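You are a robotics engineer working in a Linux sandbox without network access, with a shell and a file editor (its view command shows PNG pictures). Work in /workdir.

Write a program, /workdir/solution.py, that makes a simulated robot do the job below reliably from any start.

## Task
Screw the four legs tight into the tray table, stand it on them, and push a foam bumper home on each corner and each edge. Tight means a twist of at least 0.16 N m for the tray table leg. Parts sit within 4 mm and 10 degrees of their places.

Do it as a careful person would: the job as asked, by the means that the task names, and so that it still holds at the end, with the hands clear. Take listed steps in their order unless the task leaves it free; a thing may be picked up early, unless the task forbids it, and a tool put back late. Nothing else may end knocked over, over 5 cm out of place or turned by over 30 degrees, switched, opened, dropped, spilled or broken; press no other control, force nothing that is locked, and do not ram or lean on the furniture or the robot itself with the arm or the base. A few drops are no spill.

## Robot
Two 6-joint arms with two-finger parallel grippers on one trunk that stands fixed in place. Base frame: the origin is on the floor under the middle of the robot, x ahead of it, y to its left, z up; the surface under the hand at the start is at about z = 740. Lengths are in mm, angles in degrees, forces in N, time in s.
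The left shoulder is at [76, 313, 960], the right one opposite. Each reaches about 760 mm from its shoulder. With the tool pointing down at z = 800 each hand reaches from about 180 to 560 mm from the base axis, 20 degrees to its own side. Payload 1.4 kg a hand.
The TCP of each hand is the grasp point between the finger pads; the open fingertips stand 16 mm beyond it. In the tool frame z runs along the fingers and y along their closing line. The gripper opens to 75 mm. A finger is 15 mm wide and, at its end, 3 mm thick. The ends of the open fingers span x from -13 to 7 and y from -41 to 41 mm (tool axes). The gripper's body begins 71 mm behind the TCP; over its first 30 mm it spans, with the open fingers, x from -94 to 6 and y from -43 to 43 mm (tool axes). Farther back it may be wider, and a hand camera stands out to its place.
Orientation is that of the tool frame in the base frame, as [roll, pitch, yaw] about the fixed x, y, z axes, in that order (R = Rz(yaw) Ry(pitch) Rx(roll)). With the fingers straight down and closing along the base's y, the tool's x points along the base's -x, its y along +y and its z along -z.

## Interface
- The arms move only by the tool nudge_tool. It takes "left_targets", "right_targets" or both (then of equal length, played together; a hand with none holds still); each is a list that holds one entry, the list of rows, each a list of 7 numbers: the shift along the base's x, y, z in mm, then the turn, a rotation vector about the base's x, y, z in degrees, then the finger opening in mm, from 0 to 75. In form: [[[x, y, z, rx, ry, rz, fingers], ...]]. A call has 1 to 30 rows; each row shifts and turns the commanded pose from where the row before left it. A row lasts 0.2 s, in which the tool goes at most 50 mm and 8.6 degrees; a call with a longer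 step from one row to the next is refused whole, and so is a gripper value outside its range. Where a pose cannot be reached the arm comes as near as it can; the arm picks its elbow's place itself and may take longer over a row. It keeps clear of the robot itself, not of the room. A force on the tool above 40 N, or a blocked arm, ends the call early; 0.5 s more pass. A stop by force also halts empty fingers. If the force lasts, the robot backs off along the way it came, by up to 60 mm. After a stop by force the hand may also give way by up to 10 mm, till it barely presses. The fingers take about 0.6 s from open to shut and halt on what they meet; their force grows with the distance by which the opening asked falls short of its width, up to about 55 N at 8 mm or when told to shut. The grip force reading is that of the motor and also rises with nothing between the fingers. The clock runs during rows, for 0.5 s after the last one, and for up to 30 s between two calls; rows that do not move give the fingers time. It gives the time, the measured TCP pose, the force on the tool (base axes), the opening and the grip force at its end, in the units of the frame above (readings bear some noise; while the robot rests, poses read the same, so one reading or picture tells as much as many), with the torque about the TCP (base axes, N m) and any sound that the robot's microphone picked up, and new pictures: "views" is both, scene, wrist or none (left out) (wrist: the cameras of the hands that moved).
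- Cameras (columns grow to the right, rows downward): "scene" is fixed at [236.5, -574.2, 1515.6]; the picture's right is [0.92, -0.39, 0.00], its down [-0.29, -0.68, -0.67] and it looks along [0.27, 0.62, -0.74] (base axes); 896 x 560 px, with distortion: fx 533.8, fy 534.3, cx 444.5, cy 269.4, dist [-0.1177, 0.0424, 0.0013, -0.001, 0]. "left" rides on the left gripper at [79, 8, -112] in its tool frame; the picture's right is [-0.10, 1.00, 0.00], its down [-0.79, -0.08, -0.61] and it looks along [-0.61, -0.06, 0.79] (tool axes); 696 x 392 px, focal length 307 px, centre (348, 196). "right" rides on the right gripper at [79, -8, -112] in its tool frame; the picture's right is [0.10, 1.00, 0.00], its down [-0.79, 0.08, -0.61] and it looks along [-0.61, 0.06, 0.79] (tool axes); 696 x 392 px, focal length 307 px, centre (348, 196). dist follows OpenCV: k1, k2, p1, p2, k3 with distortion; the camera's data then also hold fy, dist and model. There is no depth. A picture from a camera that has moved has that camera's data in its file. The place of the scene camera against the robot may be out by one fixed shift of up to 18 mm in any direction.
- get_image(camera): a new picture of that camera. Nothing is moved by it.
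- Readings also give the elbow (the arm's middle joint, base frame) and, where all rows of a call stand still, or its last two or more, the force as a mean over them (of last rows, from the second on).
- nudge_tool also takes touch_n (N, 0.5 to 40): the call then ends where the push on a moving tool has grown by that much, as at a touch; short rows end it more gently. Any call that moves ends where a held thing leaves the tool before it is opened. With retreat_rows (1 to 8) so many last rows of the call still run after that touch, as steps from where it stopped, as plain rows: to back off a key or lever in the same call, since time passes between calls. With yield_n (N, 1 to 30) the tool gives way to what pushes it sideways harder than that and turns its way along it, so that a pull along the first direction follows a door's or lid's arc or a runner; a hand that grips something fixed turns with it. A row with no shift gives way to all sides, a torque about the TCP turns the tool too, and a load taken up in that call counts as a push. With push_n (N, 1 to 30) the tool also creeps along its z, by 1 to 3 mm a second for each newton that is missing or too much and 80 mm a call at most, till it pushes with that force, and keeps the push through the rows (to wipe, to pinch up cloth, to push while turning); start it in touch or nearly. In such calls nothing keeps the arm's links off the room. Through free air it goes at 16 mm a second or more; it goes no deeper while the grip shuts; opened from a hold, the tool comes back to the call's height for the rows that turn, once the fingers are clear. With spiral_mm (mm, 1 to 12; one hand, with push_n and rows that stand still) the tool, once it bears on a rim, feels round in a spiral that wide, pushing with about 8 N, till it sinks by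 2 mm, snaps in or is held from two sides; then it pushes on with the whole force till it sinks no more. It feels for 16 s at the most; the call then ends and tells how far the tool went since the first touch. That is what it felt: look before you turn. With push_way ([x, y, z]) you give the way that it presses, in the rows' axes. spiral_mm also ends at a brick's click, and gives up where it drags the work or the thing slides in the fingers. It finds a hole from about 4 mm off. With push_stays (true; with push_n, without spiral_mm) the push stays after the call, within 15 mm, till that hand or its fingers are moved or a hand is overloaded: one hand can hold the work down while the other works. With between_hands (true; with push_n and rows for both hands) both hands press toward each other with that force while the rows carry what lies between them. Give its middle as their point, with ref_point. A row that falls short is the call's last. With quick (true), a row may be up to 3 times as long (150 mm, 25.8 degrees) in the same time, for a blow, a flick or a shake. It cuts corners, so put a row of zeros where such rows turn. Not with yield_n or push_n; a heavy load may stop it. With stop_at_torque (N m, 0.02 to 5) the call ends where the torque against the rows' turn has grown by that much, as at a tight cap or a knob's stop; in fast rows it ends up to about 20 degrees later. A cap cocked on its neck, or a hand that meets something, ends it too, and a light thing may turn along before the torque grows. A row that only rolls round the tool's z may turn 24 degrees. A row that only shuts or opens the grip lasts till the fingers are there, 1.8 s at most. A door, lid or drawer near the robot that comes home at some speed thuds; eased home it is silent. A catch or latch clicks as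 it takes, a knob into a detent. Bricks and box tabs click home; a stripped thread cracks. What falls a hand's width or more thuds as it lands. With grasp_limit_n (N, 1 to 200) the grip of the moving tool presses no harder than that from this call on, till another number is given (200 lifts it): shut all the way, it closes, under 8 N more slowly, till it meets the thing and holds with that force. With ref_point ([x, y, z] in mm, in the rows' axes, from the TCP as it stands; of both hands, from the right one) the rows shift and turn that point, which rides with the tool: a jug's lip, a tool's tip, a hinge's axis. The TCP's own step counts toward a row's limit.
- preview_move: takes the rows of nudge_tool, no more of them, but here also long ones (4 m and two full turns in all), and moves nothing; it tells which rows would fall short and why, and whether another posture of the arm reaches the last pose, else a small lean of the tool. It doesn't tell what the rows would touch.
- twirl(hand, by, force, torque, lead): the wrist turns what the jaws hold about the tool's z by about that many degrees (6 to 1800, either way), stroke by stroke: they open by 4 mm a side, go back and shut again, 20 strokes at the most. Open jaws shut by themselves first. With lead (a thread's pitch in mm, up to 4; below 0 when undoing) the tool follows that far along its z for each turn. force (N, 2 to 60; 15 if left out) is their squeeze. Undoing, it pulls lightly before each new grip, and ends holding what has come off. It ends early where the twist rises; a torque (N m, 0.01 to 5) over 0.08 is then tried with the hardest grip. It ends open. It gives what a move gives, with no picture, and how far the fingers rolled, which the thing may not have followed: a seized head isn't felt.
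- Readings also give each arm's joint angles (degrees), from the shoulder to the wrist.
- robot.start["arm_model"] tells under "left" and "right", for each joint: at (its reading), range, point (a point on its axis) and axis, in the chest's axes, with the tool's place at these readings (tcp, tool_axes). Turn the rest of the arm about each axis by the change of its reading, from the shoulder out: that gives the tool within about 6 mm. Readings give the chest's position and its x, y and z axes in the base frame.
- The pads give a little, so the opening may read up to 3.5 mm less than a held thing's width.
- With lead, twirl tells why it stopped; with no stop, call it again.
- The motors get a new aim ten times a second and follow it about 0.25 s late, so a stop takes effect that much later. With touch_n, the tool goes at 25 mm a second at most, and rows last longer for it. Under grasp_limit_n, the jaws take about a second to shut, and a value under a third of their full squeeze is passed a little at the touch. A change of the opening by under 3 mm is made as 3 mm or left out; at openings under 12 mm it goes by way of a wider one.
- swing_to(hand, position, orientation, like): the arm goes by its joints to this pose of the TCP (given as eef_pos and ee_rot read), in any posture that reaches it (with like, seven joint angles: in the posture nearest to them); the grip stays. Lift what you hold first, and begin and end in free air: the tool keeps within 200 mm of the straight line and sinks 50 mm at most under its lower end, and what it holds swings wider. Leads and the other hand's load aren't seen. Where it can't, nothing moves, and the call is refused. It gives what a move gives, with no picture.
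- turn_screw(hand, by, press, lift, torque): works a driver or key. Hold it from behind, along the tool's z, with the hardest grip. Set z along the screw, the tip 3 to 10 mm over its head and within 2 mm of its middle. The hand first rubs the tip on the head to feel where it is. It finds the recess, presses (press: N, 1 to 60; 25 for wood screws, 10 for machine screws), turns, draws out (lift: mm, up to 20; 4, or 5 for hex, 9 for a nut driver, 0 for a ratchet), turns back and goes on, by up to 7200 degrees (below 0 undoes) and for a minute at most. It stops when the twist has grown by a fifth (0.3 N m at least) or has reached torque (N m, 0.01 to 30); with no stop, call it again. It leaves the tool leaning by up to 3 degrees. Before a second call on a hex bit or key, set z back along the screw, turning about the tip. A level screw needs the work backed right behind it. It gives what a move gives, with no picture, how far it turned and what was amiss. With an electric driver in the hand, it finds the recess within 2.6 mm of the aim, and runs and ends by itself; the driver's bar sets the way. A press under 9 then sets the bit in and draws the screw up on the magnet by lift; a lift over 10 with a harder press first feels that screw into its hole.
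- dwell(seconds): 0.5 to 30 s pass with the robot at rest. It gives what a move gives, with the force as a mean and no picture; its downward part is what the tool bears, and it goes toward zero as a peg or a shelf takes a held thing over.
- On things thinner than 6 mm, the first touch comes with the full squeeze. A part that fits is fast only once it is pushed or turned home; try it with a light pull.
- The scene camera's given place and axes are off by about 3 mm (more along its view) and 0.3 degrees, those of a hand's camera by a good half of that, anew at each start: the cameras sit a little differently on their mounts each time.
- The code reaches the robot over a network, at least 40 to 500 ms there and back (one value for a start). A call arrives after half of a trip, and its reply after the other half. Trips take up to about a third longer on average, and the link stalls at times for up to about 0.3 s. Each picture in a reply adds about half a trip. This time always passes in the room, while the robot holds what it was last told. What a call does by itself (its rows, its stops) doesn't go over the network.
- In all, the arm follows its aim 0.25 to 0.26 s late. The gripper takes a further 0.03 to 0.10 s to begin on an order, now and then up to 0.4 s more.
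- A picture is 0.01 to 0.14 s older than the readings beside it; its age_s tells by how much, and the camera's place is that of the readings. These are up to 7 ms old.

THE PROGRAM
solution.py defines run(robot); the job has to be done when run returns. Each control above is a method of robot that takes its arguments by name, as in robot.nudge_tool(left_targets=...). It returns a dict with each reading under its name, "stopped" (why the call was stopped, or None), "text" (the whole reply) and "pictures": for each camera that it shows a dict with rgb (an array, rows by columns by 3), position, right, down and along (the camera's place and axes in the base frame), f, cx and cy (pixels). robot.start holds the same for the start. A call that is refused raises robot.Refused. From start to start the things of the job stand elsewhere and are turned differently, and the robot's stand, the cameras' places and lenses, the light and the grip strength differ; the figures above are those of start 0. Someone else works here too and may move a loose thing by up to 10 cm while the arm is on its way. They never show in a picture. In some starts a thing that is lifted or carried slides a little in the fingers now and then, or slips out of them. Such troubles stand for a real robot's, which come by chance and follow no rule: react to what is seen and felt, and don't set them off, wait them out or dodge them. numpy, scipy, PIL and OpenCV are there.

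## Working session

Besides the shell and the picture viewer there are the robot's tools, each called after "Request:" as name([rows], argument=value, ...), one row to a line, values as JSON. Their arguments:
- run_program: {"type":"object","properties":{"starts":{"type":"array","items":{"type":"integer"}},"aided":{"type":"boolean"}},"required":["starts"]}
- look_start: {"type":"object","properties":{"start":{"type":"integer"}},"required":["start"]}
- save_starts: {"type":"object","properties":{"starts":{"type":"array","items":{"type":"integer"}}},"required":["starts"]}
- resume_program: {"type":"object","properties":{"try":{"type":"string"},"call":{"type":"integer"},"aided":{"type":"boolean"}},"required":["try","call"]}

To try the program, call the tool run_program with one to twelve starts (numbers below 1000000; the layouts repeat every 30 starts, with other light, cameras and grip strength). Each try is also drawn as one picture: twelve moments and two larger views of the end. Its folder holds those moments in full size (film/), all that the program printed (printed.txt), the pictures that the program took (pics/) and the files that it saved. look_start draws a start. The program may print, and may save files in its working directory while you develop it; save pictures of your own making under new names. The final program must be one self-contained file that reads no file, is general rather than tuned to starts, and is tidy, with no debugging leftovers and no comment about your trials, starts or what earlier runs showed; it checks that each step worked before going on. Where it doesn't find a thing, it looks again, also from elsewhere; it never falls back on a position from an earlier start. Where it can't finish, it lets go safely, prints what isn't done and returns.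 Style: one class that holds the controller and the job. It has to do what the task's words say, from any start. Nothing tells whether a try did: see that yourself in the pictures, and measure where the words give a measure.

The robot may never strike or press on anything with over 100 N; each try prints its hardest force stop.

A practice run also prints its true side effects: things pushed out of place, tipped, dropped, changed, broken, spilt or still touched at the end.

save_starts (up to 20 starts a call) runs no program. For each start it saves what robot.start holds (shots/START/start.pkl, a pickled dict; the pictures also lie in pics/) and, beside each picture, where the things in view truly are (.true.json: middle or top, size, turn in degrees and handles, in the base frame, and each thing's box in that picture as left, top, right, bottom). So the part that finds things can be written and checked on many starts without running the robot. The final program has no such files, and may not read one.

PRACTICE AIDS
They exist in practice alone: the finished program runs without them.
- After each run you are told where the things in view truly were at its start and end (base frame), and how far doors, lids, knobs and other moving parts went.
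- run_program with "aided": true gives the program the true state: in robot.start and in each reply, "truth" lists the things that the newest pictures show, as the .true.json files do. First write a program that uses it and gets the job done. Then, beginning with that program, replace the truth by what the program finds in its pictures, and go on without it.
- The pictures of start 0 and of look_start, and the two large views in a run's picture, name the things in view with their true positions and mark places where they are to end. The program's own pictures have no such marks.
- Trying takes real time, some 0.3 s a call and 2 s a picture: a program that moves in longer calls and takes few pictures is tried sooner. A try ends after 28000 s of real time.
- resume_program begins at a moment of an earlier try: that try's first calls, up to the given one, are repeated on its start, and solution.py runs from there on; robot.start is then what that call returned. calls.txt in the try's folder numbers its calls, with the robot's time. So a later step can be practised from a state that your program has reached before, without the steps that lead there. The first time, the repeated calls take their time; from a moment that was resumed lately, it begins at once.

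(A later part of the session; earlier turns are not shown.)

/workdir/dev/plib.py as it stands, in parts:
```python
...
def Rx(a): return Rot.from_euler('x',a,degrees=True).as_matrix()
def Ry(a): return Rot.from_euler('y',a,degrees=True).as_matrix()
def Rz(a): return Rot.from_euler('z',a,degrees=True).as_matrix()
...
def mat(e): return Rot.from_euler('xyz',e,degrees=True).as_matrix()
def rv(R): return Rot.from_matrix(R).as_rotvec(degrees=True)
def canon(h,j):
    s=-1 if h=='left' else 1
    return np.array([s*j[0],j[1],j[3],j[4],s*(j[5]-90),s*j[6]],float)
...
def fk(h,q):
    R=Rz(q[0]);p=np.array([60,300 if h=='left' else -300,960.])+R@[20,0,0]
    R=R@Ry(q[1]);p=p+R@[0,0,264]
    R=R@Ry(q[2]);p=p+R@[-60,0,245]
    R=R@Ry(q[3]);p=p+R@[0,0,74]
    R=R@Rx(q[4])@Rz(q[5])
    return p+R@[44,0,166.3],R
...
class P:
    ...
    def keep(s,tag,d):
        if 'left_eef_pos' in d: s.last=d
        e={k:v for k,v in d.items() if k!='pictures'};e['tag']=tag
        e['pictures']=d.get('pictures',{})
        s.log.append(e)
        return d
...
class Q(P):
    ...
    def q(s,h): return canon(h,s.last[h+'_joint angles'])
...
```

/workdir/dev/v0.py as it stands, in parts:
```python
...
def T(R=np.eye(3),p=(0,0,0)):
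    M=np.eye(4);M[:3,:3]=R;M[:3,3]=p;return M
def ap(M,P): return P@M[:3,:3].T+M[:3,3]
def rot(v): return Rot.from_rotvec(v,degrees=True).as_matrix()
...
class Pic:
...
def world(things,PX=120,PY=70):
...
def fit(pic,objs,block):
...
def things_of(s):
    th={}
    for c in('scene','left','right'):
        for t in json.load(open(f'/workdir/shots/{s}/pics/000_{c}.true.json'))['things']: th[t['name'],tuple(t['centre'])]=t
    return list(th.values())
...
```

View /workdir/pics/a.png

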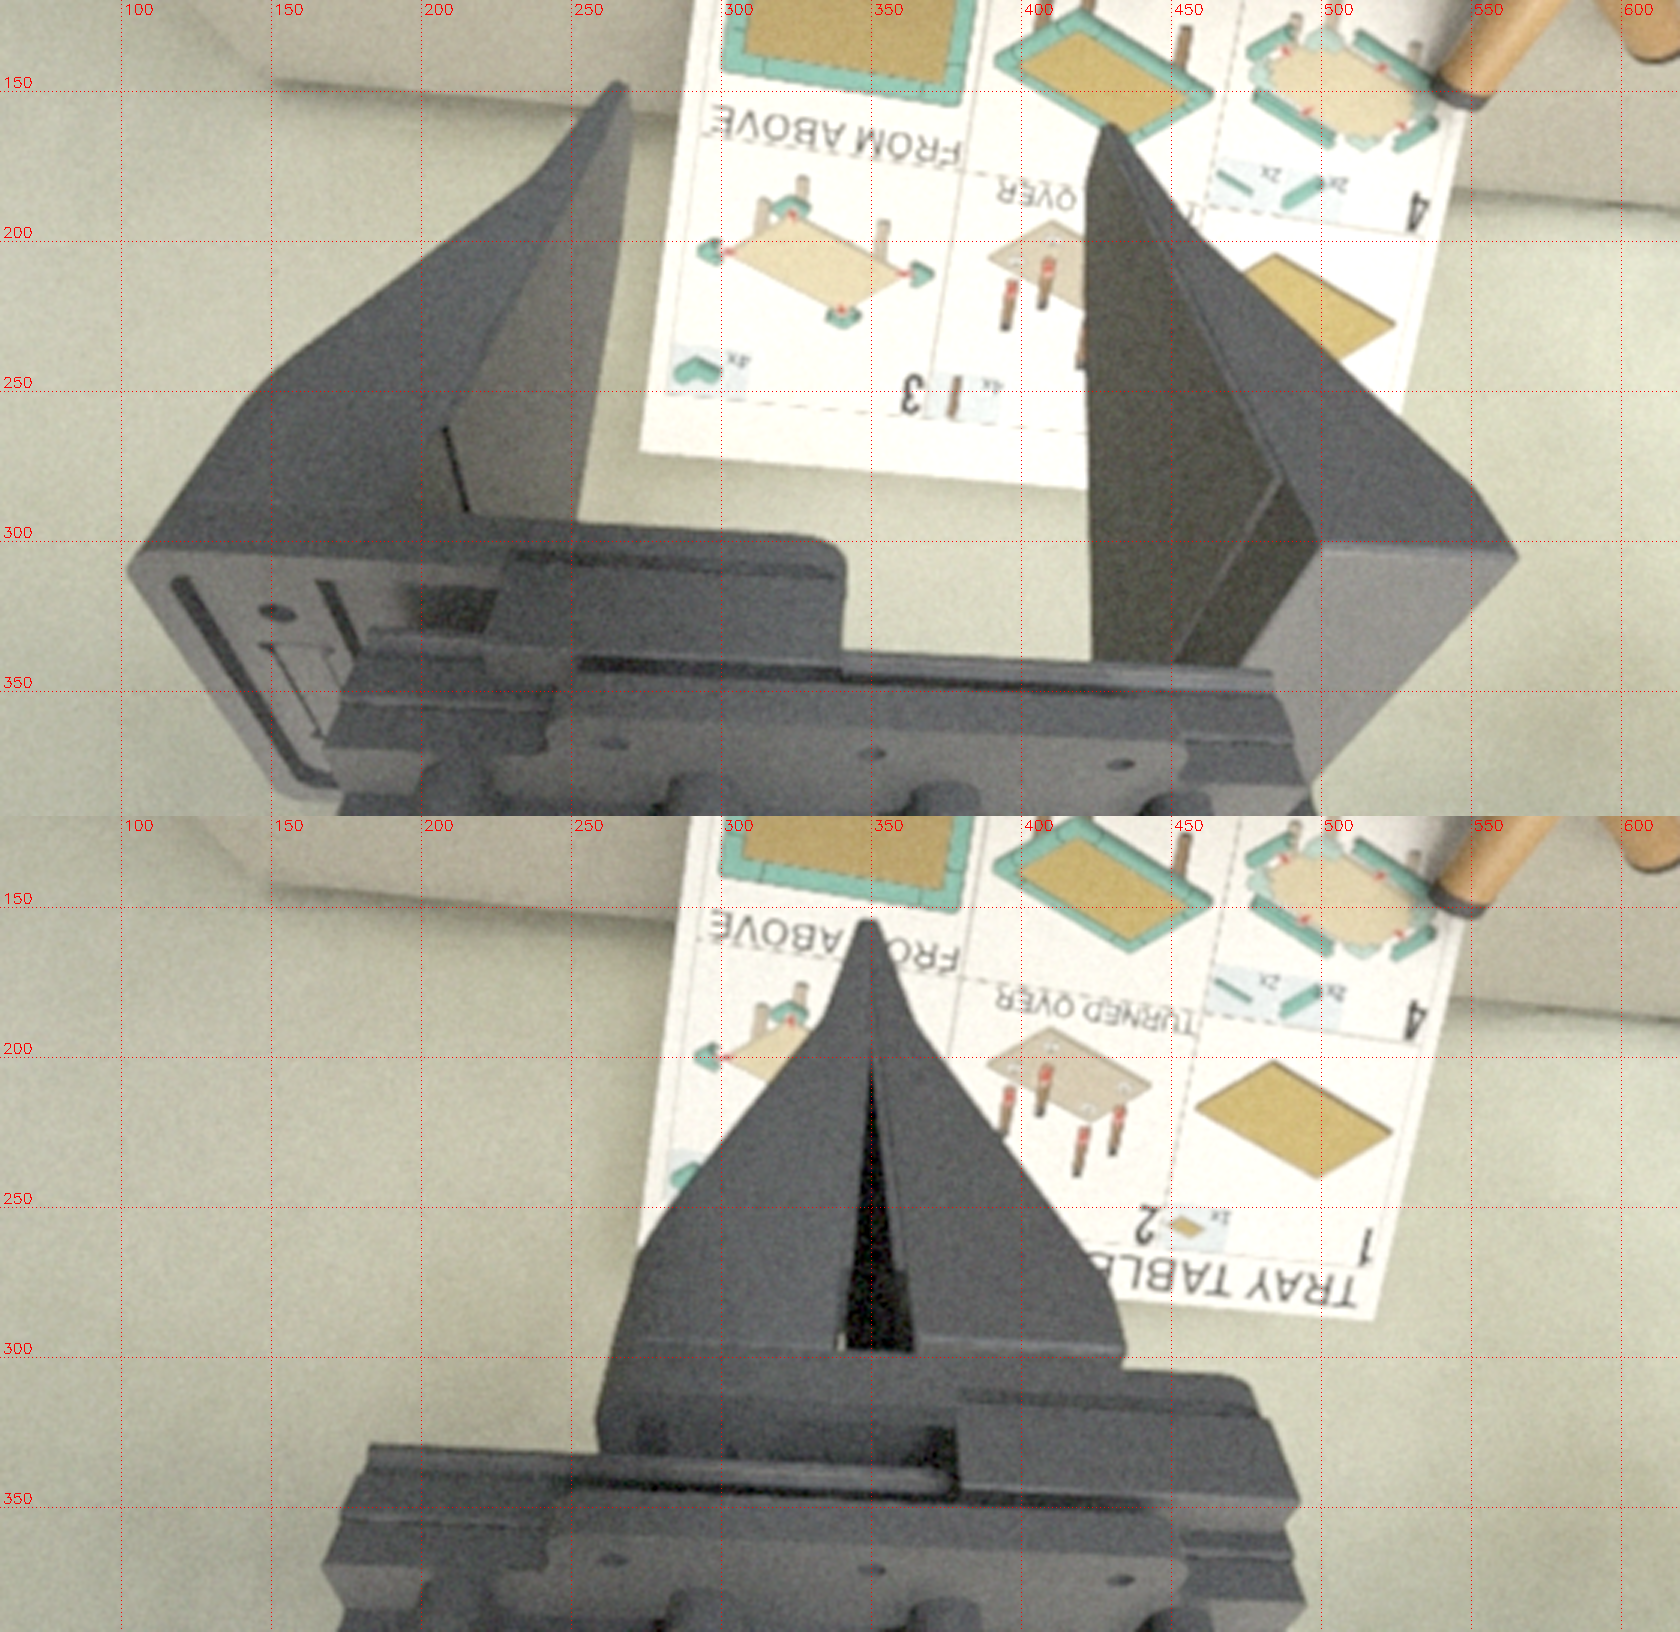

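```bash
cd /workdir; cat > dev/g1.py <<'E'
from v0 import *
import v0
POLY=[np.array([[[347,154],[352,154],[352,180],[350,300],[472,305],[480,320],[492,348],[480,392],[275,392],[258,320],[272,266],[334,187]],
[[263,147],[270,149],[270,176],[252,293],[335,299],[341,310],[340,338],[330,392],[160,388],[102,310],[143,251],[237,179]]],float),
np.array([[[347,154],[348,180],[348,340],[400,381],[435,298],[427,273],[365,189],[352,154]],[[427,161],[422,180],[423,340],[496,383],[566,305],[548,280],[458,198],[432,161]]],float),
np.array([[[182,329],[484,344],[499,392],[165,392],[167,367]]]*2,float)]
def gripmask(pic,g):
    m=np.zeros((pic.h,pic.w),np.uint8)
    for p in POLY:
        pts=p[0]+(p[1]-p[0])*g/75
        if pic.hand=='left': pts[:,0]=695-pts[:,0]
        cv2.fillPoly(m,[pts.round().astype(np.int32)],1)
    return cv2.dilate(m,np.ones((13,13),np.uint8)).astype(np.float32)
if __name__=='__main__':
  for s in (16,22):
    log=pickle.load(open(f'runs/006_start{s}/log.pkl','rb'));objs=world(things_of(s));out=[];wb={}
    if s==16:
        e=log[0];C=Pic(e['pictures']['right']).C;H=T(mat(e['right_ee_rot']),e['right_eef_pos']);X=np.linalg.inv(H)@C
        for a,b,sg in [((429,161),(351,155),1),((266,147),(349,155),-1),((458,198),(365,189),1),((566,305),(435,298),1),((548,280),(427,273),1),((102,310),(258,320),-1),((143,251),(272,266),-1),((335,299),(472,306),-1),((499,301),(364,298),1)]:
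            d=[X[:3,:3]@[(u-347.5)/306.7,(v-195.5)/306.7,1] for u,v in(a,b)]
            t=np.linalg.lstsq(np.c_[d[0],-d[1]],[0,sg*37.5,0],rcond=None)[0];print(a,X[:3,3]+t[0]*d[0])
    hist=[]
    for i,e in enumerate(log):
        for h,p in e['pictures'].items():
            if h=='scene': continue
            pic=Pic(p,wb.get(h));wb[h]=pic.wb;pic.hand=h;C0=pic.C.copy()
            try: res=fit(pic,objs,gripmask(pic,e[h+'_grip_width']))
            except Exception as ex: continue
            H=T(mat(e[h+'_ee_rot']),e[h+'_eef_pos'])
            ms=[(ap(o['M'],o['m'][0]),o['m'][1],o['m'][2],o['name']) for o in objs if 'm' in o]
            for o in objs: o.pop('m',None)
            out.append(dict(i=i,h=h,q=canon(h,e[h+'_joint angles']),H=H,X=np.linalg.inv(H)@C0,C=pic.C,res=res,ms=ms,qc=e.get('qc',{}).get(h)))
    pickle.dump(out,open(f'dev/cal{s}.pkl','wb'));print(len(out),[ (o['res'][0],round(o['res'][1],1)) for o in out[:20]])
E
python3 dev/g1.py
cat > dev/f0.py <<'E'
from v0 import *
for s in (16,22):
  log=pickle.load(open(f'runs/006_start{s}/log.pkl','rb'))
  for h in('left','right'):
    L=[e for e in log if e.get('hand')==h]
    qc=np.array([e['qc'][h] for e in L]);q=np.array([canon(h,e[h+'_joint angles']) for e in L])
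    n=50
    d=np.diff(qc,axis=0)[:n];lag=(qc-q)[1:n+1]
    for j in range(6):
        up=d[:,j]>4;dn=d[:,j]<-4
        print(s,h,j,'up %.2f %.2f dn %.2f %.2f'%(lag[up,j].mean(),lag[up,j].std(),lag[dn,j].mean(),lag[dn,j].std()))
    if h=='left':
        k=[i for i in range(len(d)+20) if abs(qc[i+1,0]-qc[i,0]-.4)<1e-6][0]
        for j in range(6): print(j,(q[k+24*j:k+24*j+25,j]-qc[k,j]))
E
python3 dev/f0.py
```

```text
(429, 161) [ 6.7 37.8 13.6]
(266, 147) [  8.9 -38.3   9.6]
(458, 198) [  8.2  42.9 -16.3]
(566, 305) [  8.7  60.  -63.4]
(548, 280) [  8.2  59.7 -54.6]
(102, 310) [  6.  -61.2 -70.7]
(143, 251) [  6.2 -61.1 -51.9]
(335, 299) [  7.5  -4.7 -65. ]
(499, 301) [  8.9  40.4 -63.5]
96 [(871, np.float64(0.4)), (529, np.float64(0.4)), (720, np.float64(0.5)), (718, np.float64(0.5)), (476, np.float64(0.4)), (725, np.float64(0.4)), (720, np.float64(0.3)), (691, np.float64(0.3)), (588, np.float64(0.6)), (722, np.float64(0.4)), (574, np.float64(0.6)), (606, np.float64(0.4)), (605, np.float64(0.3)), (568, np.float64(0.3)), (722, np.float64(0.5)), (565, np.float64(0.4)), (440, np.float64(0.4)), (596, np.float64(0.4)), (643, np.float64(0.5)), (639, np.float64(0.4))]
96 [(804, np.float64(0.4)), (680, np.float64(0.5)), (710, np.float64(0.4)), (628, np.float64(0.6)), (393, np.float64(0.3)), (407, np.float64(0.3)), (846, np.float64(0.4)), (872, np.float64(0.4)), (566, np.float64(0.3)), (244, np.float64(0.2)), (622, np.float64(0.5)), (527, np.float64(0.4)), (574, np.float64(0.5)), (600, np.float64(0.4)), (460, np.float64(0.5)), (408, np.float64(0.4)), (390, np.float64(0.2)), (554, np.float64(0.5)), (428, np.float64(0.4)), (479, np.float64(0.3))]
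16 left 0 up 0.58 0.20 dn -0.14 0.28
16 left 1 up 1.28 0.35 dn -1.29 0.37
16 left 2 up 0.88 0.38 dn -1.30 0.55
16 left 3 up 1.50 0.84 dn -1.36 0.67
16 left 4 up 1.69 0.52 dn -1.57 0.66
16 left 5 up 2.51 0.62 dn -1.95 0.66
0 [-0.7 -0.3  0.2  0.4  0.8  1.2  1.6  1.7  1.6  1.3  1.3  0.9  0.5 -0.1 -0.2 -0.6 -1.2 -1.7 -2.1 -2.1 -1.8 -1.7 -1.7 -0.9 -0.9]
1 [-0.6 -0.6 -0.2  0.1  0.5  1.   1.3  1.4  1.4  1.4  1.4  1.4  1.3  1.   0.6  0.2 -0.2 -0.8 -1.4 -1.3 -1.3 -1.3 -1.3 -1.2 -1.2]
2 [-0.1 -0.1  0.3  0.5  1.1  1.4  1.6  1.6  1.6  1.6  1.5  1.5  1.   0.8 -0.1 -0.1 -0.6 -0.7 -1.  -1.1 -1.1 -1.1 -1.1 -1.  -0.3]
3 [ 0.1  0.2  0.3  0.5  0.9  1.3  1.6  1.6  1.5  1.5  1.4  0.9  0.8  0.3 -0.2 -0.5 -0.7 -1.  -1.4 -1.5 -1.5 -1.4 -1.3 -0.8 -0.8]
4 [ 0.4  0.4  0.5  0.6  0.8  1.2  1.5  1.6  1.6  1.5  1.4  1.3  0.8  0.6 -0.  -0.2 -0.8 -0.9 -1.5 -1.6 -1.5 -1.5 -1.4 -1.3 -0.9]
5 [ 0.1  0.1  0.2  0.2  0.6  0.9  1.2  1.3  1.2  1.2  1.2  0.9  0.8  0.2  0.  -0.5 -1.1 -1.3 -1.9 -2.  -1.9 -1.9 -1.8 -1.6 -1.4]
16 right 0 up 0.33 0.27 dn -0.39 0.23
16 right 1 up 0.82 0.40 dn -1.58 0.53
16 right 2 up 1.28 0.37 dn -0.65 0.62
16 right 3 up 1.38 1.01 dn -1.79 1.02
16 right 4 up 1.32 0.32 dn -1.40 0.41
16 right 5 up 1.88 0.44 dn -1.84 0.60
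22 left 0 up 0.46 0.18 dn -0.32 0.18
22 left 1 up 1.08 0.21 dn -1.27 0.37
22 left 2 up 0.86 0.19 dn -1.02 0.29
22 left 3 up 1.33 0.51 dn -1.53 0.93
22 left 4 up 1.42 0.45 dn -1.57 0.57
22 left 5 up 2.06 0.79 dn -1.67 0.77
0 [-0.7 -0.4  0.   0.5  1.1  1.4  1.8  1.7  1.4  1.3  1.   0.5  0.3 -0.2 -0.8 -1.  -1.4 -1.8 -2.2 -2.2 -1.9 -1.8 -1.7 -1.1 -0.8]
1 [ 1.1  1.1  1.1  1.1  1.2  1.2  1.2  1.2  1.2  1.2  1.2  1.1  1.1  1.1  0.6  0.1  0.1 -0.5 -0.8 -1.  -0.9 -0.9 -0.9 -0.8 -0.8]
2 [-0.2 -0.2  0.3  0.4  0.8  1.1  1.6  1.6  1.6  1.5  1.5  1.4  0.8  0.7 -0.1 -0.2 -0.8 -1.2 -1.3 -1.3 -1.3 -1.3 -1.3 -1.3 -0.7]
3 [ 0.4  0.4  0.5  0.6  0.7  0.9  1.4  1.6  1.6  1.5  1.5  1.1  0.9  0.6  0.3  0.  -0.2 -0.6 -1.1 -1.4 -1.4 -1.2 -1.2 -1.2 -1.1]
4 [-0.4 -0.3 -0.3  0.3  0.8  1.1  1.4  1.4  1.4  1.3  1.2  1.   0.8  0.5  0.1 -0.4 -0.7 -1.3 -1.5 -1.6 -1.5 -1.4 -1.4 -1.2 -0.9]
5 [-0.6 -0.6 -0.2  0.1  0.3  0.6  1.   1.1  1.   1.   1.   0.9  0.5  0.3 -0.5 -0.7 -0.9 -1.3 -2.1 -2.2 -2.2 -2.2 -1.7 -1.4 -1. ]
22 right 0 up 0.37 0.13 dn -0.43 0.11
22 right 1 up 1.15 0.24 dn -1.27 0.32
22 right 2 up 0.75 0.23 dn -1.21 0.21
22 right 3 up 1.60 0.41 dn -1.49 0.66
22 right 4 up 1.35 0.44 dn -1.38 0.44
22 right 5 up 1.78 0.49 dn -2.00 0.52
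```

```bash
cd /workdir; cat > dev/f1.py <<'E'
from v0 import *
from scipy.optimize import least_squares
np.set_printoptions(precision=2)
def proj(W,C):
    X=(W-C[:3,3])@C[:3,:3];return 306.7*X[:,:2]/X[:,2:]+[347.5,195.5]
def grav(q):
    a2,a3,a4=np.radians(np.cumsum(q[1:4]));q5=np.radians(q[4])
    t4=np.sin(a4)*(.35+.65*np.cos(q5));t5=np.cos(a4)*np.sin(q5)*.65
    t3=t4+3.0*np.sin(a3-.24);t2=t3+4.5*np.sin(a2)
    return np.array([0,t2,t3,t4,t5,0])
for s in(16,22):
  D=pickle.load(open(f'dev/cal{s}.pkl','rb'))
  for h in('left','right'):
    L=[o for o in D if o['h']==h and o['res'][0]>300 and o['res'][1]<.7 and o['qc'] is not None][:43]
    for o in L:
        W,n,q=[np.vstack([m[k] for m in o['ms']]) for k in range(3)]
        r=((proj(W,o['C'])-q)*n).sum(1);J=np.stack([((proj(W,o['C']@T(rot(e[3:]),e[:3]))-q)*n).sum(1)-r for e in np.eye(6)*.01],1)/.01
        cov=np.linalg.inv(J.T@J)*25+np.diag([.3,.3,.3,.05,.05,.05])**2;o['S']=np.linalg.cholesky(np.linalg.inv(cov)).T
        o['sg']=np.clip((o['qc']-o['q'])/[.3,.9,.7,.7,.7,.9],-1,1)
    def model(x,o):
        p,R=fk(h,o['q']+x[:6]+x[6:12]*grav(o['q'])+x[12:18]*o['sg']+x[30:36]*np.sin(np.radians(o['q']))+x[36:42]*np.cos(np.radians(o['q'])));p0,R0=fk(h,o['q'])
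        c=np.array([60,300 if h=='left' else -300,960])
        H=T(rot(x[27:30]),x[24:27]+c)@T(R,p-c)@np.linalg.inv(T(R0,p0))@o['H']
        return H@T(rot(x[21:24]),x[18:21])
    def res(x,raw=False):
        out=[]
        for o in L:
            H=model(x,o)
            if raw: E=o['C']@np.linalg.inv(o['X']);out.append(np.r_[E[:3,3]-H[:3,3],rv(E[:3,:3]@H[:3,:3].T)]);continue
            E=np.linalg.inv(o['C'])@H@o['X'];out.append(o['S']@np.r_[E[:3,3],rv(E[:3,:3])])
        return np.array(out)
    for name,idx in [('off',range(6)),('off+tool',[*range(6),*range(18,24)]),('+grav',[*range(12),*range(18,24)]),('+back',range(24)),('+base',range(30)),('+sin',range(42))]:
        idx=list(idx)
        def f(y):
            x=np.zeros(42);x[idx]=y;return np.r_[res(x).ravel(),y*.3]
        r=least_squares(f,np.zeros(len(idx)),loss='soft_l1',max_nfev=12);x=np.zeros(42);x[idx]=r.x
        print(s,h,len(L),name,'cost %.0f'%r.cost,np.median(np.abs(res(x,True)),0)*1.48)
        if name in('+back','+base'): print(x[:30].reshape(-1,6))
E
time timeout 500 python3 dev/f1.py
```

```text
16 left 42 off cost 862 [2.15 4.58 4.95 0.51 0.73 0.64]
16 left 42 off+tool cost 801 [2.75 4.57 4.25 0.53 0.58 0.59]
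16 left 42 +grav cost 628 [2.47 5.06 3.17 0.46 0.66 0.56]
16 left 42 +back cost 550 [2.07 3.14 3.03 0.54 0.67 0.18]
[[ 0.19  2.24 -1.65  3.57 -3.52 -0.24]
 [ 0.   -0.18 -0.12  2.03 -0.19  0.  ]
 [-0.1  -0.31 -0.19 -0.27 -0.08 -0.39]
 [-0.79 -0.5   5.43 -0.63  0.12  0.08]
 [ 0.    0.    0.    0.    0.    0.  ]]
16 left 42 +base cost 202 [1.23 1.32 1.64 0.28 0.42 0.21]
[[-0.29 -0.17  1.53  2.96 -2.79 -0.66]
 [ 0.    0.07 -0.12  1.9   1.08  0.  ]
 [-0.13 -0.13 -0.02 -0.09 -0.21 -0.39]
 [ 0.22 -0.42  3.09 -0.33  0.14 -0.33]
 [13.49 -2.78 -3.39  0.14 -1.67 -0.31]]
16 left 42 +sin cost 213 [1.32 1.2  1.57 0.22 0.44 0.22]
16 right 38 off cost 960 [4.85 9.33 4.87 0.35 0.81 0.55]
16 right 38 off+tool cost 941 [ 4.55 10.35  5.1   0.33  0.72  0.52]
16 right 38 +grav cost 825 [ 3.31 10.13  3.21  0.38  1.08  0.58]
16 right 38 +back cost 780 [4.91 9.83 3.29 0.54 1.06 0.23]
[[ -2.09   8.46 -12.4    8.88  -0.6   -2.2 ]
 [ -0.    -0.69   1.82   0.85  -0.28   0.  ]
 [ -0.19   0.02   0.06  -0.18  -0.09  -0.32]
 [ -0.25  -1.38   5.86   0.05   0.06  -0.02]
 [  0.     0.     0.     0.     0.     0.  ]]
16 right 38 +base cost 1147 [20.65  3.96  3.2   0.62  4.32  0.42]
[[-0.81  0.73 -0.2   2.73 -0.73 -0.71]
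 [ 0.    0.35  0.51  0.62 -0.71 -0.  ]
 [-0.18 -0.55 -0.2   0.02 -0.15 -0.32]
 [-0.49  0.19 -0.37  0.01 -0.2  -0.86]
 [ 1.05 -0.1   0.44 -0.06 -1.85 -0.8 ]]
16 right 38 +sin cost 981 [17.2   4.16  3.72  0.5   3.31  0.66]
22 left 41 off cost 1259 [4.7  9.85 4.89 0.67 1.04 0.57]
22 left 41 off+tool cost 1131 [4.15 8.39 4.5  0.5  0.75 0.55]
22 left 41 +grav cost 950 [3.71 7.06 3.13 0.48 1.28 0.55]
22 left 41 +back cost 900 [3.53 7.8  5.19 0.53 0.74 0.46]
[[ 1.42  5.1  -3.19  5.38 -0.74  1.13]
 [ 0.   -0.43 -0.06  2.11 -1.25 -0.  ]
 [-0.3  -0.17 -0.23 -0.2  -0.14 -0.36]
 [-1.43  1.4   4.23 -0.29  0.26  0.05]
 [ 0.    0.    0.    0.    0.    0.  ]]
22 left 41 +base cost 336 [5.09 2.15 1.92 0.34 0.93 0.38]
[[-0.13 -2.02  2.97  5.82 -0.07 -0.02]
 [ 0.    0.24 -0.76  2.82  0.98 -0.  ]
 [-0.19 -0.16  0.08 -0.02 -0.2  -0.33]
 [-1.1   1.17  1.97 -0.05  0.05 -0.69]
 [25.85  1.62 -5.62  0.64  0.11 -0.13]]
22 left 41 +sin cost 502 [3.08 2.25 1.95 0.5  1.38 0.59]
22 right 43 off cost 508 [2.55 2.71 1.82 0.41 0.74 0.49]
22 right 43 off+tool cost 492 [2.56 2.2  1.91 0.36 0.69 0.52]
22 right 43 +grav cost 391 [1.91 1.9  1.62 0.36 0.47 0.53]
22 right 43 +back cost 279 [1.67 1.9  1.82 0.31 0.59 0.26]
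[[-0.92  1.43 -1.76  1.71 -1.36 -1.91]
 [-0.   -0.12  0.2   1.07 -0.15 -0.  ]
 [-0.19 -0.01 -0.02 -0.12 -0.15 -0.3 ]
 [-0.86 -0.9   3.91  0.04  0.03 -1.4 ]
 [ 0.    0.    0.    0.    0.    0.  ]]
22 right 43 +base cost 128 [1.43 1.07 0.73 0.29 0.29 0.3 ]
[[-0.25  1.65  0.26  0.57 -1.87 -1.99]
 [-0.   -0.04  0.04  1.02  0.37  0.  ]
 [-0.19 -0.07 -0.05 -0.12 -0.19 -0.3 ]
 [-0.89 -1.38  0.84 -0.04 -0.01 -0.93]
 [ 2.79 -0.53 -0.38 -0.16 -1.54 -0.25]]
22 right 43 +sin cost 102 [1.14 0.68 0.67 0.14 0.31 0.22]
real	0m50.569s
user	0m55.110s
sys	0m0.040s
```

```bash
cd /workdir; cat > dev/f2.py <<'E'
from v0 import *
np.set_printoptions(precision=2)
def proj(W,C):
    X=(W-C[:3,3])@C[:3,:3];return 306.7*X[:,:2]/X[:,2:]+[347.5,195.5]
def chain(h,q):
    o=[];a=[]
    p=np.array([60,300 if h=='left' else -300,960.]);o.append(p);a.append([0,0,1]);R=Rz(q[0]);p=p+R@[20,0,0]
    for k,v in((1,[0,0,264]),(2,[-60,0,245]),(3,[0,0,74])):
        o.append(p);a.append(R[:,1]);R=R@Ry(q[k]);p=p+R@v
    o.append(p);a.append(R[:,0]);R=R@Rx(q[4]);o.append(p);a.append(R[:,2]);R=R@Rz(q[5])
    return np.array(o),np.array(a,float),p+R@[44,0,166.3],R
def grav(h,q,cx=8):
    o,a,p,R=chain(h,q);ms=[(1.5,(o[1]+o[2])/2,1),(1.0,(o[2]+o[3])/2,2),(.45,(o[3]+o[4])/2,3),(.4,o[4]+R[:,2]*15,4),(.75,o[4]+R@[cx,0,65],5)]
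    return np.array([sum(a[j]@np.cross(c-o[j],[0,0,-9.81e-3*m]) for m,c,k in ms if k>=j) for j in range(6)])
sets={}
for s in(16,22):
  D=pickle.load(open(f'dev/cal{s}.pkl','rb'))
  for h in('left','right'):
    L=[o for o in D if o['h']==h and o['res'][0]>300 and o['res'][1]<.7 and o['qc'] is not None][:43]
    for o in L:
        W,n,q=[np.vstack([m[k] for m in o['ms']]) for k in range(3)]
        Xi=np.linalg.inv(o['X']);E=o['C']@Xi
        r=((proj(W,o['C'])-q)*n).sum(1);J=np.stack([((proj(W,T(rot(e[3:])@E[:3,:3],E[:3,3]+e[:3])@o['X'])-q)*n).sum(1)-r for e in np.eye(6)*.01],1)/.01
        cov=np.linalg.inv(J.T@J)*25+np.diag([.3,.3,.3,.05,.05,.05])**2;o['S']=np.linalg.cholesky(np.linalg.inv(cov)).T
        o['sg']=np.clip((o['qc']-o['q'])/[.3,.9,.7,.7,.7,.9],-1,1);o['E']=E
        o['g']=grav(h,o['q'])
    sets[s,h]=L
def feats(h,o,x=None):
    oo,a,p,R=chain(h,o['q']);J=np.vstack([np.cross(a,p-oo).T*np.pi/180,a.T]);g=o['g']
    B=np.eye(6);B[:3,3:]=np.cross(np.eye(3),p-oo[0]).T*np.pi/180
    Tl=np.kron(np.eye(2),R)
    return dict(off=J,baset=B[:,:3],baser=B[:,3:],toolt=Tl[:,:3],toolr=Tl[:,3:],grav=(J*g)[:,1:5],back=J*o['sg'],gsign=(J*np.tanh(g/.08))[:,3:],scale=J*(o['q']-[0,30,90,50,0,0])/57,lag=J*(o['qc']-o['q']))
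def run(keys,show=False):
    tot=[]
    for (s,h),L in sets.items():
        F=[feats(h,o) for o in L];A=np.array([np.hstack([f[k] for k in keys]) for f in F]);S=np.array([o['S'] for o in L])
        y=np.array([np.r_[o['E'][:3,3]-o['H'][:3,3],rv(o['E'][:3,:3]@o['H'][:3,:3].T)] for o in L]);w=np.ones(len(L))
        for it in range(8):
            AA=((S@A)*w[:,None,None]).reshape(-1,A.shape[2]);yy=((S@y[...,None])[...,0]*w[:,None]).ravel()
            x=np.linalg.solve(AA.T@AA+np.eye(A.shape[2])*.003,AA.T@yy);r=y-A@x;c=np.linalg.norm((S@r[...,None])[...,0],axis=1);w=1/np.sqrt(1+(c/4)**2)
        tot.append(np.r_[np.median(c),np.median(np.abs(r),0)*1.48])
        if show:
            i=0;print(s,h,tot[-1],np.sort(c)[-6:])
            for k in keys: n=F[0][k].shape[1];print('     ',k,x[i:i+n]);i+=n
    print(keys,np.mean(tot,0))
b=['off','baset']
for k in ([],['grav'],['grav','back'],['grav','lag'],['grav','back','gsign'],['grav','back','baser'],['grav','back','toolt','toolr'],['grav','back','scale'],['grav','back','gsign','baser','toolt','toolr','scale']): run(b+k)
run(b+['grav','back','gsign','toolt','toolr','baser'],True)
E
time timeout 500 python3 dev/f2.py
```

```text
['off', 'baset'] [7.38 4.01 1.97 2.12 0.39 1.02 0.5 ]
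['off', 'baset', 'grav'] [6.51 3.63 1.93 2.07 0.39 1.03 0.49]
['off', 'baset', 'grav', 'back'] [4.99 3.55 1.92 1.86 0.36 0.99 0.28]
['off', 'baset', 'grav', 'lag'] [4.85 3.29 1.94 1.87 0.36 0.96 0.22]
['off', 'baset', 'grav', 'back', 'gsign'] [5.   3.41 1.92 1.8  0.36 1.   0.26]
['off', 'baset', 'grav', 'back', 'baser'] [3.97 1.82 1.5  1.39 0.27 0.5  0.27]
['off', 'baset', 'grav', 'back', 'toolt', 'toolr'] [4.43 3.35 1.42 1.96 0.41 0.99 0.23]
['off', 'baset', 'grav', 'back', 'scale'] [5.01 3.2  1.8  1.89 0.39 0.89 0.22]
['off', 'baset', 'grav', 'back', 'gsign', 'baser', 'toolt', 'toolr', 'scale'] [3.16 1.88 1.12 1.16 0.23 0.44 0.18]
16 left [3.65 1.2  1.15 1.6  0.26 0.41 0.23] [6.04 6.06 6.69 6.71 6.78 6.94]
      off [-0.31 -0.61  1.97  3.41 -2.98 -0.64]
      baset [13.66 -3.11 -7.49]
      grav [ 0.06 -0.22  0.68  1.02]
      back [-0.13 -0.2  -0.08 -0.15 -0.18 -0.38]
      gsign [ 0.12 -0.13  0.42]
      toolt [ 0.6  -0.39  0.36]
      toolr [-0.25  0.11 -0.34]
      baser [ 0.23 -1.52 -0.31]
16 right [3.09 1.73 1.23 1.1  0.17 0.42 0.14] [4.65 5.06 5.17 5.23 5.36 5.92]
      off [-0.16  0.8   0.65  6.62 -1.64 -0.34]
      baset [29.1  -2.52 -4.08]
      grav [ 0.02 -0.05  0.52  0.73]
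      back [-0.14 -0.13 -0.02 -0.12 -0.04 -0.31]
      gsign [0.14 0.1  0.38]
      toolt [ 0.96 -0.27 -0.4 ]
      toolr [-0.17  0.06 -0.14]
      baser [-0.16 -0.99 -0.16]
22 left [4.15 2.42 1.93 1.49 0.38 0.66 0.3 ] [ 6.12  6.54  7.69  7.72  8.96 11.  ]
      off [-0.07 -0.89  1.43  5.41 -0.16  0.25]
      baset [22.09  1.   -7.18]
      grav [ 0.04 -0.12  0.42 -0.2 ]
      back [-0.21 -0.14 -0.04 -0.12 -0.19 -0.35]
      gsign [0.15 0.05 0.26]
      toolt [-0.72  1.26 -1.76]
      toolr [-0.1  -0.06 -0.72]
      baser [ 0.73 -0.3  -0.07]
22 right [2.37 1.07 0.63 0.84 0.19 0.37 0.26] [3.99 4.58 4.94 5.22 5.46 7.42]
      off [-0.21  0.37  1.03  0.91 -1.92 -2.  ]
      baset [ 5.41 -0.26 -1.36]
      grav [ 0.03 -0.09  0.74  0.66]
      back [-0.16 -0.08 -0.03 -0.11 -0.17 -0.32]
      gsign [0.04 0.04 0.28]
      toolt [-0.89 -1.49  1.41]
      toolr [-0.1   0.05 -0.86]
      baser [-0.29 -1.18 -0.21]
['off', 'baset', 'grav', 'back', 'gsign', 'toolt', 'toolr', 'baser'] [3.31 1.6  1.23 1.26 0.25 0.47 0.23]
real	0m0.820s
user	0m0.923s
sys	0m0.057s
```

```bash
cd /workdir; cat > dev/f3.py <<'E'
from v0 import *
np.set_printoptions(precision=3)
def proj(W,C,k=np.zeros(4)):
    X=(W-C[:3,3])@C[:3,:3];u=X[:,:2]/X[:,2:];return 306.7*(1+k[0]/100)*u*(1+k[1]/100*(u*u).sum(1,keepdims=True))+[347.5+k[2],195.5+k[3]]
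names='f k1 cx cy b_board b_tray b_plate b_foam PX PY pz pr tz tL tW bL bW bz ey ez eL ew cx cy cz cL trx try'.split()
for s in(16,22):
  D=pickle.load(open(f'dev/cal{s}.pkl','rb'));th=things_of(s)
  tc=np.array([t['centre'] for t in th if 'top' in t['name']][0]);N=len(names);Hs=np.eye(N)*.5;gs=np.zeros(N);keep=[]
  for o in D:
    if o['res'][0]<300 or o['res'][1]>.7: continue
    A=[];B=[];r=[]
    for W,n,q,nm in o['ms']:
        if len(W)<3: continue
        C=o['C'];f=lambda W,C=C,k=np.zeros(4):((proj(W,C,k)-q)*n).sum(1);r0=f(W)
        A.append(np.stack([f(W,C@T(rot(e[3:]),e[:3]))-r0 for e in np.eye(6)*.01],1)/.01)
        b=np.zeros((len(W),N));b[:,:4]=np.stack([f(W,C,e)-r0 for e in np.eye(4)*.01],1)/.01
        G=np.stack([f(W+e)-r0 for e in np.eye(3)*.01],1)/.01;d=W-tc;I=names.index
        if 'board' in nm: b[:,4]=1;b[:,I('bL')]=G[:,1]*np.sign(d[:,1]);b[:,I('bW')]=G[:,0]*np.sign(d[:,0]);b[:,I('bz')]=G[:,2]*(W[:,2]<743)
        if 'top' in nm: b[:,5]=1;b[:,I('tz')]=G[:,2]*(W[:,2]>752);b[:,I('tL')]=G[:,1]*np.sign(d[:,1]);b[:,I('tW')]=G[:,0]*np.sign(d[:,0])
        if 'plate' in nm:
            b[:,6]=1;b[:,I('PX')]=G[:,1]*np.sign(d[:,1]);b[:,I('PY')]=G[:,0]*np.sign(d[:,0]);b[:,I('pz')]=G[:,2];b[:,I('pr')]=(G[:,:2]*(d[:,:2]-np.sign(d[:,:2])*[70,120])/20).sum(1)
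        if 'top' in nm or 'plate' in nm: b[:,-2:]=G[:,:2]
        if 'bumper' in nm:
            b[:,7]=1;c=min([np.array(t['centre']) for t in th if t['name']==nm],key=lambda c:np.linalg.norm(c-W.mean(0)));e=W-c
            if 'edge' in nm: b[:,I('ey')]=G[:,1];b[:,I('ez')]=G[:,2]*(e[:,2]>0);b[:,I('eL')]=G[:,0]*np.sign(e[:,0]);b[:,I('ew')]=G[:,1]*np.sign(e[:,1])
            else: b[:,22:24]=G[:,:2];b[:,I('cz')]=G[:,2]*(e[:,2]>0);b[:,I('cL')]=G[:,1]*(e[:,1]>38)-G[:,0]*(e[:,0]<-38)
        B.append(b);r.append(r0)
    keep.append((np.vstack(A),np.vstack(B),np.concatenate(r)))
  x=np.zeros(N);ws=[1/(1+(k[2]/.7)**2) for k in keep]
  for it in range(6):
    Hs=np.eye(N)*5;gs=np.zeros(N)
    for (A,B,r),w in zip(keep,ws):
        Aw=A*w[:,None];K=np.linalg.solve(A.T@Aw,Aw.T);Bp=B-A@(K@B);rp=r-A@(K@r);Hs+=Bp.T@(Bp*w[:,None]);gs+=Bp.T@(w*rp)
    x=-np.linalg.solve(Hs,gs);med=[]
    for i,(A,B,r) in enumerate(keep):
        Aw=A*ws[i][:,None];rr=r+B@x;rr=rr-A@np.linalg.solve(A.T@Aw,Aw.T@rr);ws[i]=1/(1+(rr/.5)**2);med.append(np.median(np.abs(rr)))
  print(s,np.mean(med),' '.join(f'{a}={b:.2f}' for a,b in zip(names,x)))
E
time timeout 500 python3 dev/f3.py
```

```text
16 0.17001606400487915 f=0.13 k1=-0.00 cx=-0.11 cy=0.27 b_board=-0.99 b_tray=0.07 b_plate=-0.29 b_foam=-0.33 PX=-2.70 PY=-2.66 pz=-0.97 pr=0.76 tz=0.74 tL=0.03 tW=0.25 bL=0.00 bW=0.26 bz=-0.09 ey=-0.37 ez=-1.34 eL=0.29 ew=0.14 cx=2.49 cy=-2.44 cz=-1.06 cL=0.34 trx=0.04 try=-0.41
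22 0.1718744498413901 f=-0.07 k1=-0.00 cx=-0.15 cy=-0.15 b_board=-1.16 b_tray=0.24 b_plate=-0.33 b_foam=-0.25 PX=-2.77 PY=-2.63 pz=-1.05 pr=0.76 tz=0.70 tL=-0.22 tW=-0.00 bL=0.23 bW=0.38 bz=-0.13 ey=0.02 ez=-1.65 eL=0.34 ew=0.12 cx=2.53 cy=-2.16 cz=-1.20 cL=0.30 trx=0.04 try=-0.05
real	0m0.808s
user	0m0.957s
sys	0m0.036s
```

```bash
cd /workdir; cat >> dev/f3.py <<'E'
  i=0
  for o in D:
    if o['res'][0]<300 or o['res'][1]>.7: continue
    A,B,r=keep[i];Aw=A*ws[i][:,None];x2=x.copy();x2[:4]=0;e=-np.linalg.solve(A.T@Aw,Aw.T@(r+B@x2));o['C']=o['C']@T(rot(e[3:]),e[:3]);i+=1
  pickle.dump(D,open(f'dev/calb{s}.pkl','wb'))
E
python3 dev/f3.py >/dev/null; sed -i 's#dev/cal{s}#dev/calb{s}#' dev/f2.py; python3 dev/f2.py
```

```text
['off', 'baset'] [6.94 2.3  1.58 1.13 0.48 0.82 0.47]
['off', 'baset', 'grav'] [5.71 2.65 1.54 1.05 0.31 0.68 0.48]
['off', 'baset', 'grav', 'back'] [4.1  2.33 1.42 0.93 0.28 0.66 0.22]
['off', 'baset', 'grav', 'lag'] [3.82 2.15 1.47 0.95 0.3  0.59 0.15]
['off', 'baset', 'grav', 'back', 'gsign'] [4.   2.21 1.33 0.89 0.28 0.65 0.24]
['off', 'baset', 'grav', 'back', 'baser'] [3.57 1.14 1.1  0.86 0.21 0.23 0.22]
['off', 'baset', 'grav', 'back', 'toolt', 'toolr'] [3.2  2.48 1.   0.88 0.33 0.65 0.2 ]
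['off', 'baset', 'grav', 'back', 'scale'] [3.89 1.93 1.14 0.89 0.33 0.57 0.2 ]
['off', 'baset', 'grav', 'back', 'gsign', 'baser', 'toolt', 'toolr', 'scale'] [2.2  0.78 0.5  0.6  0.12 0.17 0.17]
16 left [2.38 0.66 0.6  0.52 0.13 0.16 0.23] [4.81 4.83 5.35 6.32 6.7  7.68]
      off [-0.35 -0.05  1.16  3.28 -2.97 -0.58]
      baset [16.47 -3.85 -2.9 ]
      grav [ 0.06 -0.09  0.89  1.2 ]
      back [-0.16 -0.18 -0.06 -0.15 -0.17 -0.38]
      gsign [0.07 0.01 0.18]
      toolt [ 0.74 -0.29  2.11]
      toolr [-0.24  0.14 -0.35]
      baser [ 0.06 -1.09 -0.35]
16 right [2.33 0.77 0.47 0.64 0.11 0.14 0.18] [3.92 3.95 4.03 5.51 5.74 6.  ]
      off [-0.23  0.63  0.49  6.53 -1.68 -0.5 ]
      baset [29.18 -2.38 -2.82]
      grav [0.03 0.01 0.7  1.44]
      back [-0.15 -0.14 -0.03 -0.11 -0.07 -0.35]
      gsign [ 0.14  0.01 -0.09]
      toolt [ 0.13 -0.5   1.15]
      toolr [-0.17  0.22 -0.11]
      baser [-0.15 -0.91 -0.23]
22 left [2.38 0.69 0.63 0.9  0.16 0.21 0.21] [ 5.46  5.92  6.17  6.42  9.39 11.09]
      off [-0.18 -0.69  1.33  5.57 -0.2   0.21]
      baset [24.83  0.53 -5.21]
      grav [ 0.04 -0.14  0.63  0.26]
      back [-0.21 -0.14 -0.04 -0.11 -0.17 -0.3 ]
      gsign [0.13 0.09 0.03]
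      toolt [-0.78  1.33  0.27]
      toolr [-0.04 -0.06 -0.82]
      baser [ 0.7  -0.17 -0.18]
22 right [1.86 0.54 0.38 0.42 0.08 0.14 0.19] [3.12 3.18 3.37 4.71 5.47 6.82]
      off [-0.22  0.31  0.9   0.54 -1.92 -1.98]
      baset [ 6.02 -0.57 -0.85]
      grav [0.04 0.01 0.65 0.76]
      back [-0.17 -0.09 -0.04 -0.1  -0.16 -0.32]
      gsign [ 0.06  0.06 -0.08]
      toolt [-1.43 -1.49  1.46]
      toolr [-0.1   0.15 -0.84]
      baser [-0.14 -1.16 -0.22]
['off', 'baset', 'grav', 'back', 'gsign', 'toolt', 'toolr', 'baser'] [2.24 0.67 0.52 0.62 0.12 0.16 0.2 ]
```

```bash
cd /workdir; cat > dev/f4.py <<'E'
from v0 import *
exec(open('dev/f2.py').read().split('sets={}')[0])
for s in (16,22):
    log=pickle.load(open(f'runs/006_start{s}/log.pkl','rb'));h='left'
    L=[e for e in log if e.get('hand')==h and 'left_mean force' in e];X=[];Y=[]
    L=[e for e in log if e.get('hand')==h]
    for e in L:
        q=canon(h,e[h+'_joint angles']);o,a,p,R=chain(h,q)
        tau=-(np.cross(a,p-o)@np.array(e[h+'_ft_force'])/1000+a@np.array(e[h+'_ft_torque']));X.append(np.radians(e['qc'][h]-q));Y.append(tau)
    X=np.array(X);Y=np.array(Y)
    print(s,[(round((X[:,j]@Y[:,j])/(X[:,j]@X[:,j]),1),round(np.corrcoef(X[:,j],Y[:,j])[0,1],2)) for j in range(6)])
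log=pickle.load(open(f'runs/006_start22/log.pkl','rb'))
P=[e['pictures']['left']['rgb'][...,::-1] for e in log if 'left' in e['pictures']]
sc=[(Pic(dict(log[0]['pictures']['left'],rgb=p[...,::-1])).cls==4).sum() for p in P];k=np.argsort(sc)[::-1][[0,2,4,7]]
cv2.imwrite('pics/a.png',cv2.resize(np.vstack([np.hstack([P[k[0]],P[k[1]]]),np.hstack([P[k[2]],P[k[3]]])]),None,fx=1.3,fy=1.3,interpolation=cv2.INTER_CUBIC))
E
python3 dev/f4.py
```

```text
16 [(np.float64(12.2), np.float64(0.31)), (np.float64(56.1), np.float64(0.72)), (np.float64(53.3), np.float64(0.88)), (np.float64(2.4), np.float64(0.18)), (np.float64(2.9), np.float64(0.27)), (np.float64(0.7), np.float64(0.23))]
22 [(np.float64(9.4), np.float64(0.27)), (np.float64(53.4), np.float64(0.81)), (np.float64(58.0), np.float64(0.85)), (np.float64(6.1), np.float64(0.5)), (np.float64(0.9), np.float64(0.24)), (np.float64(0.8), np.float64(0.2))]
```

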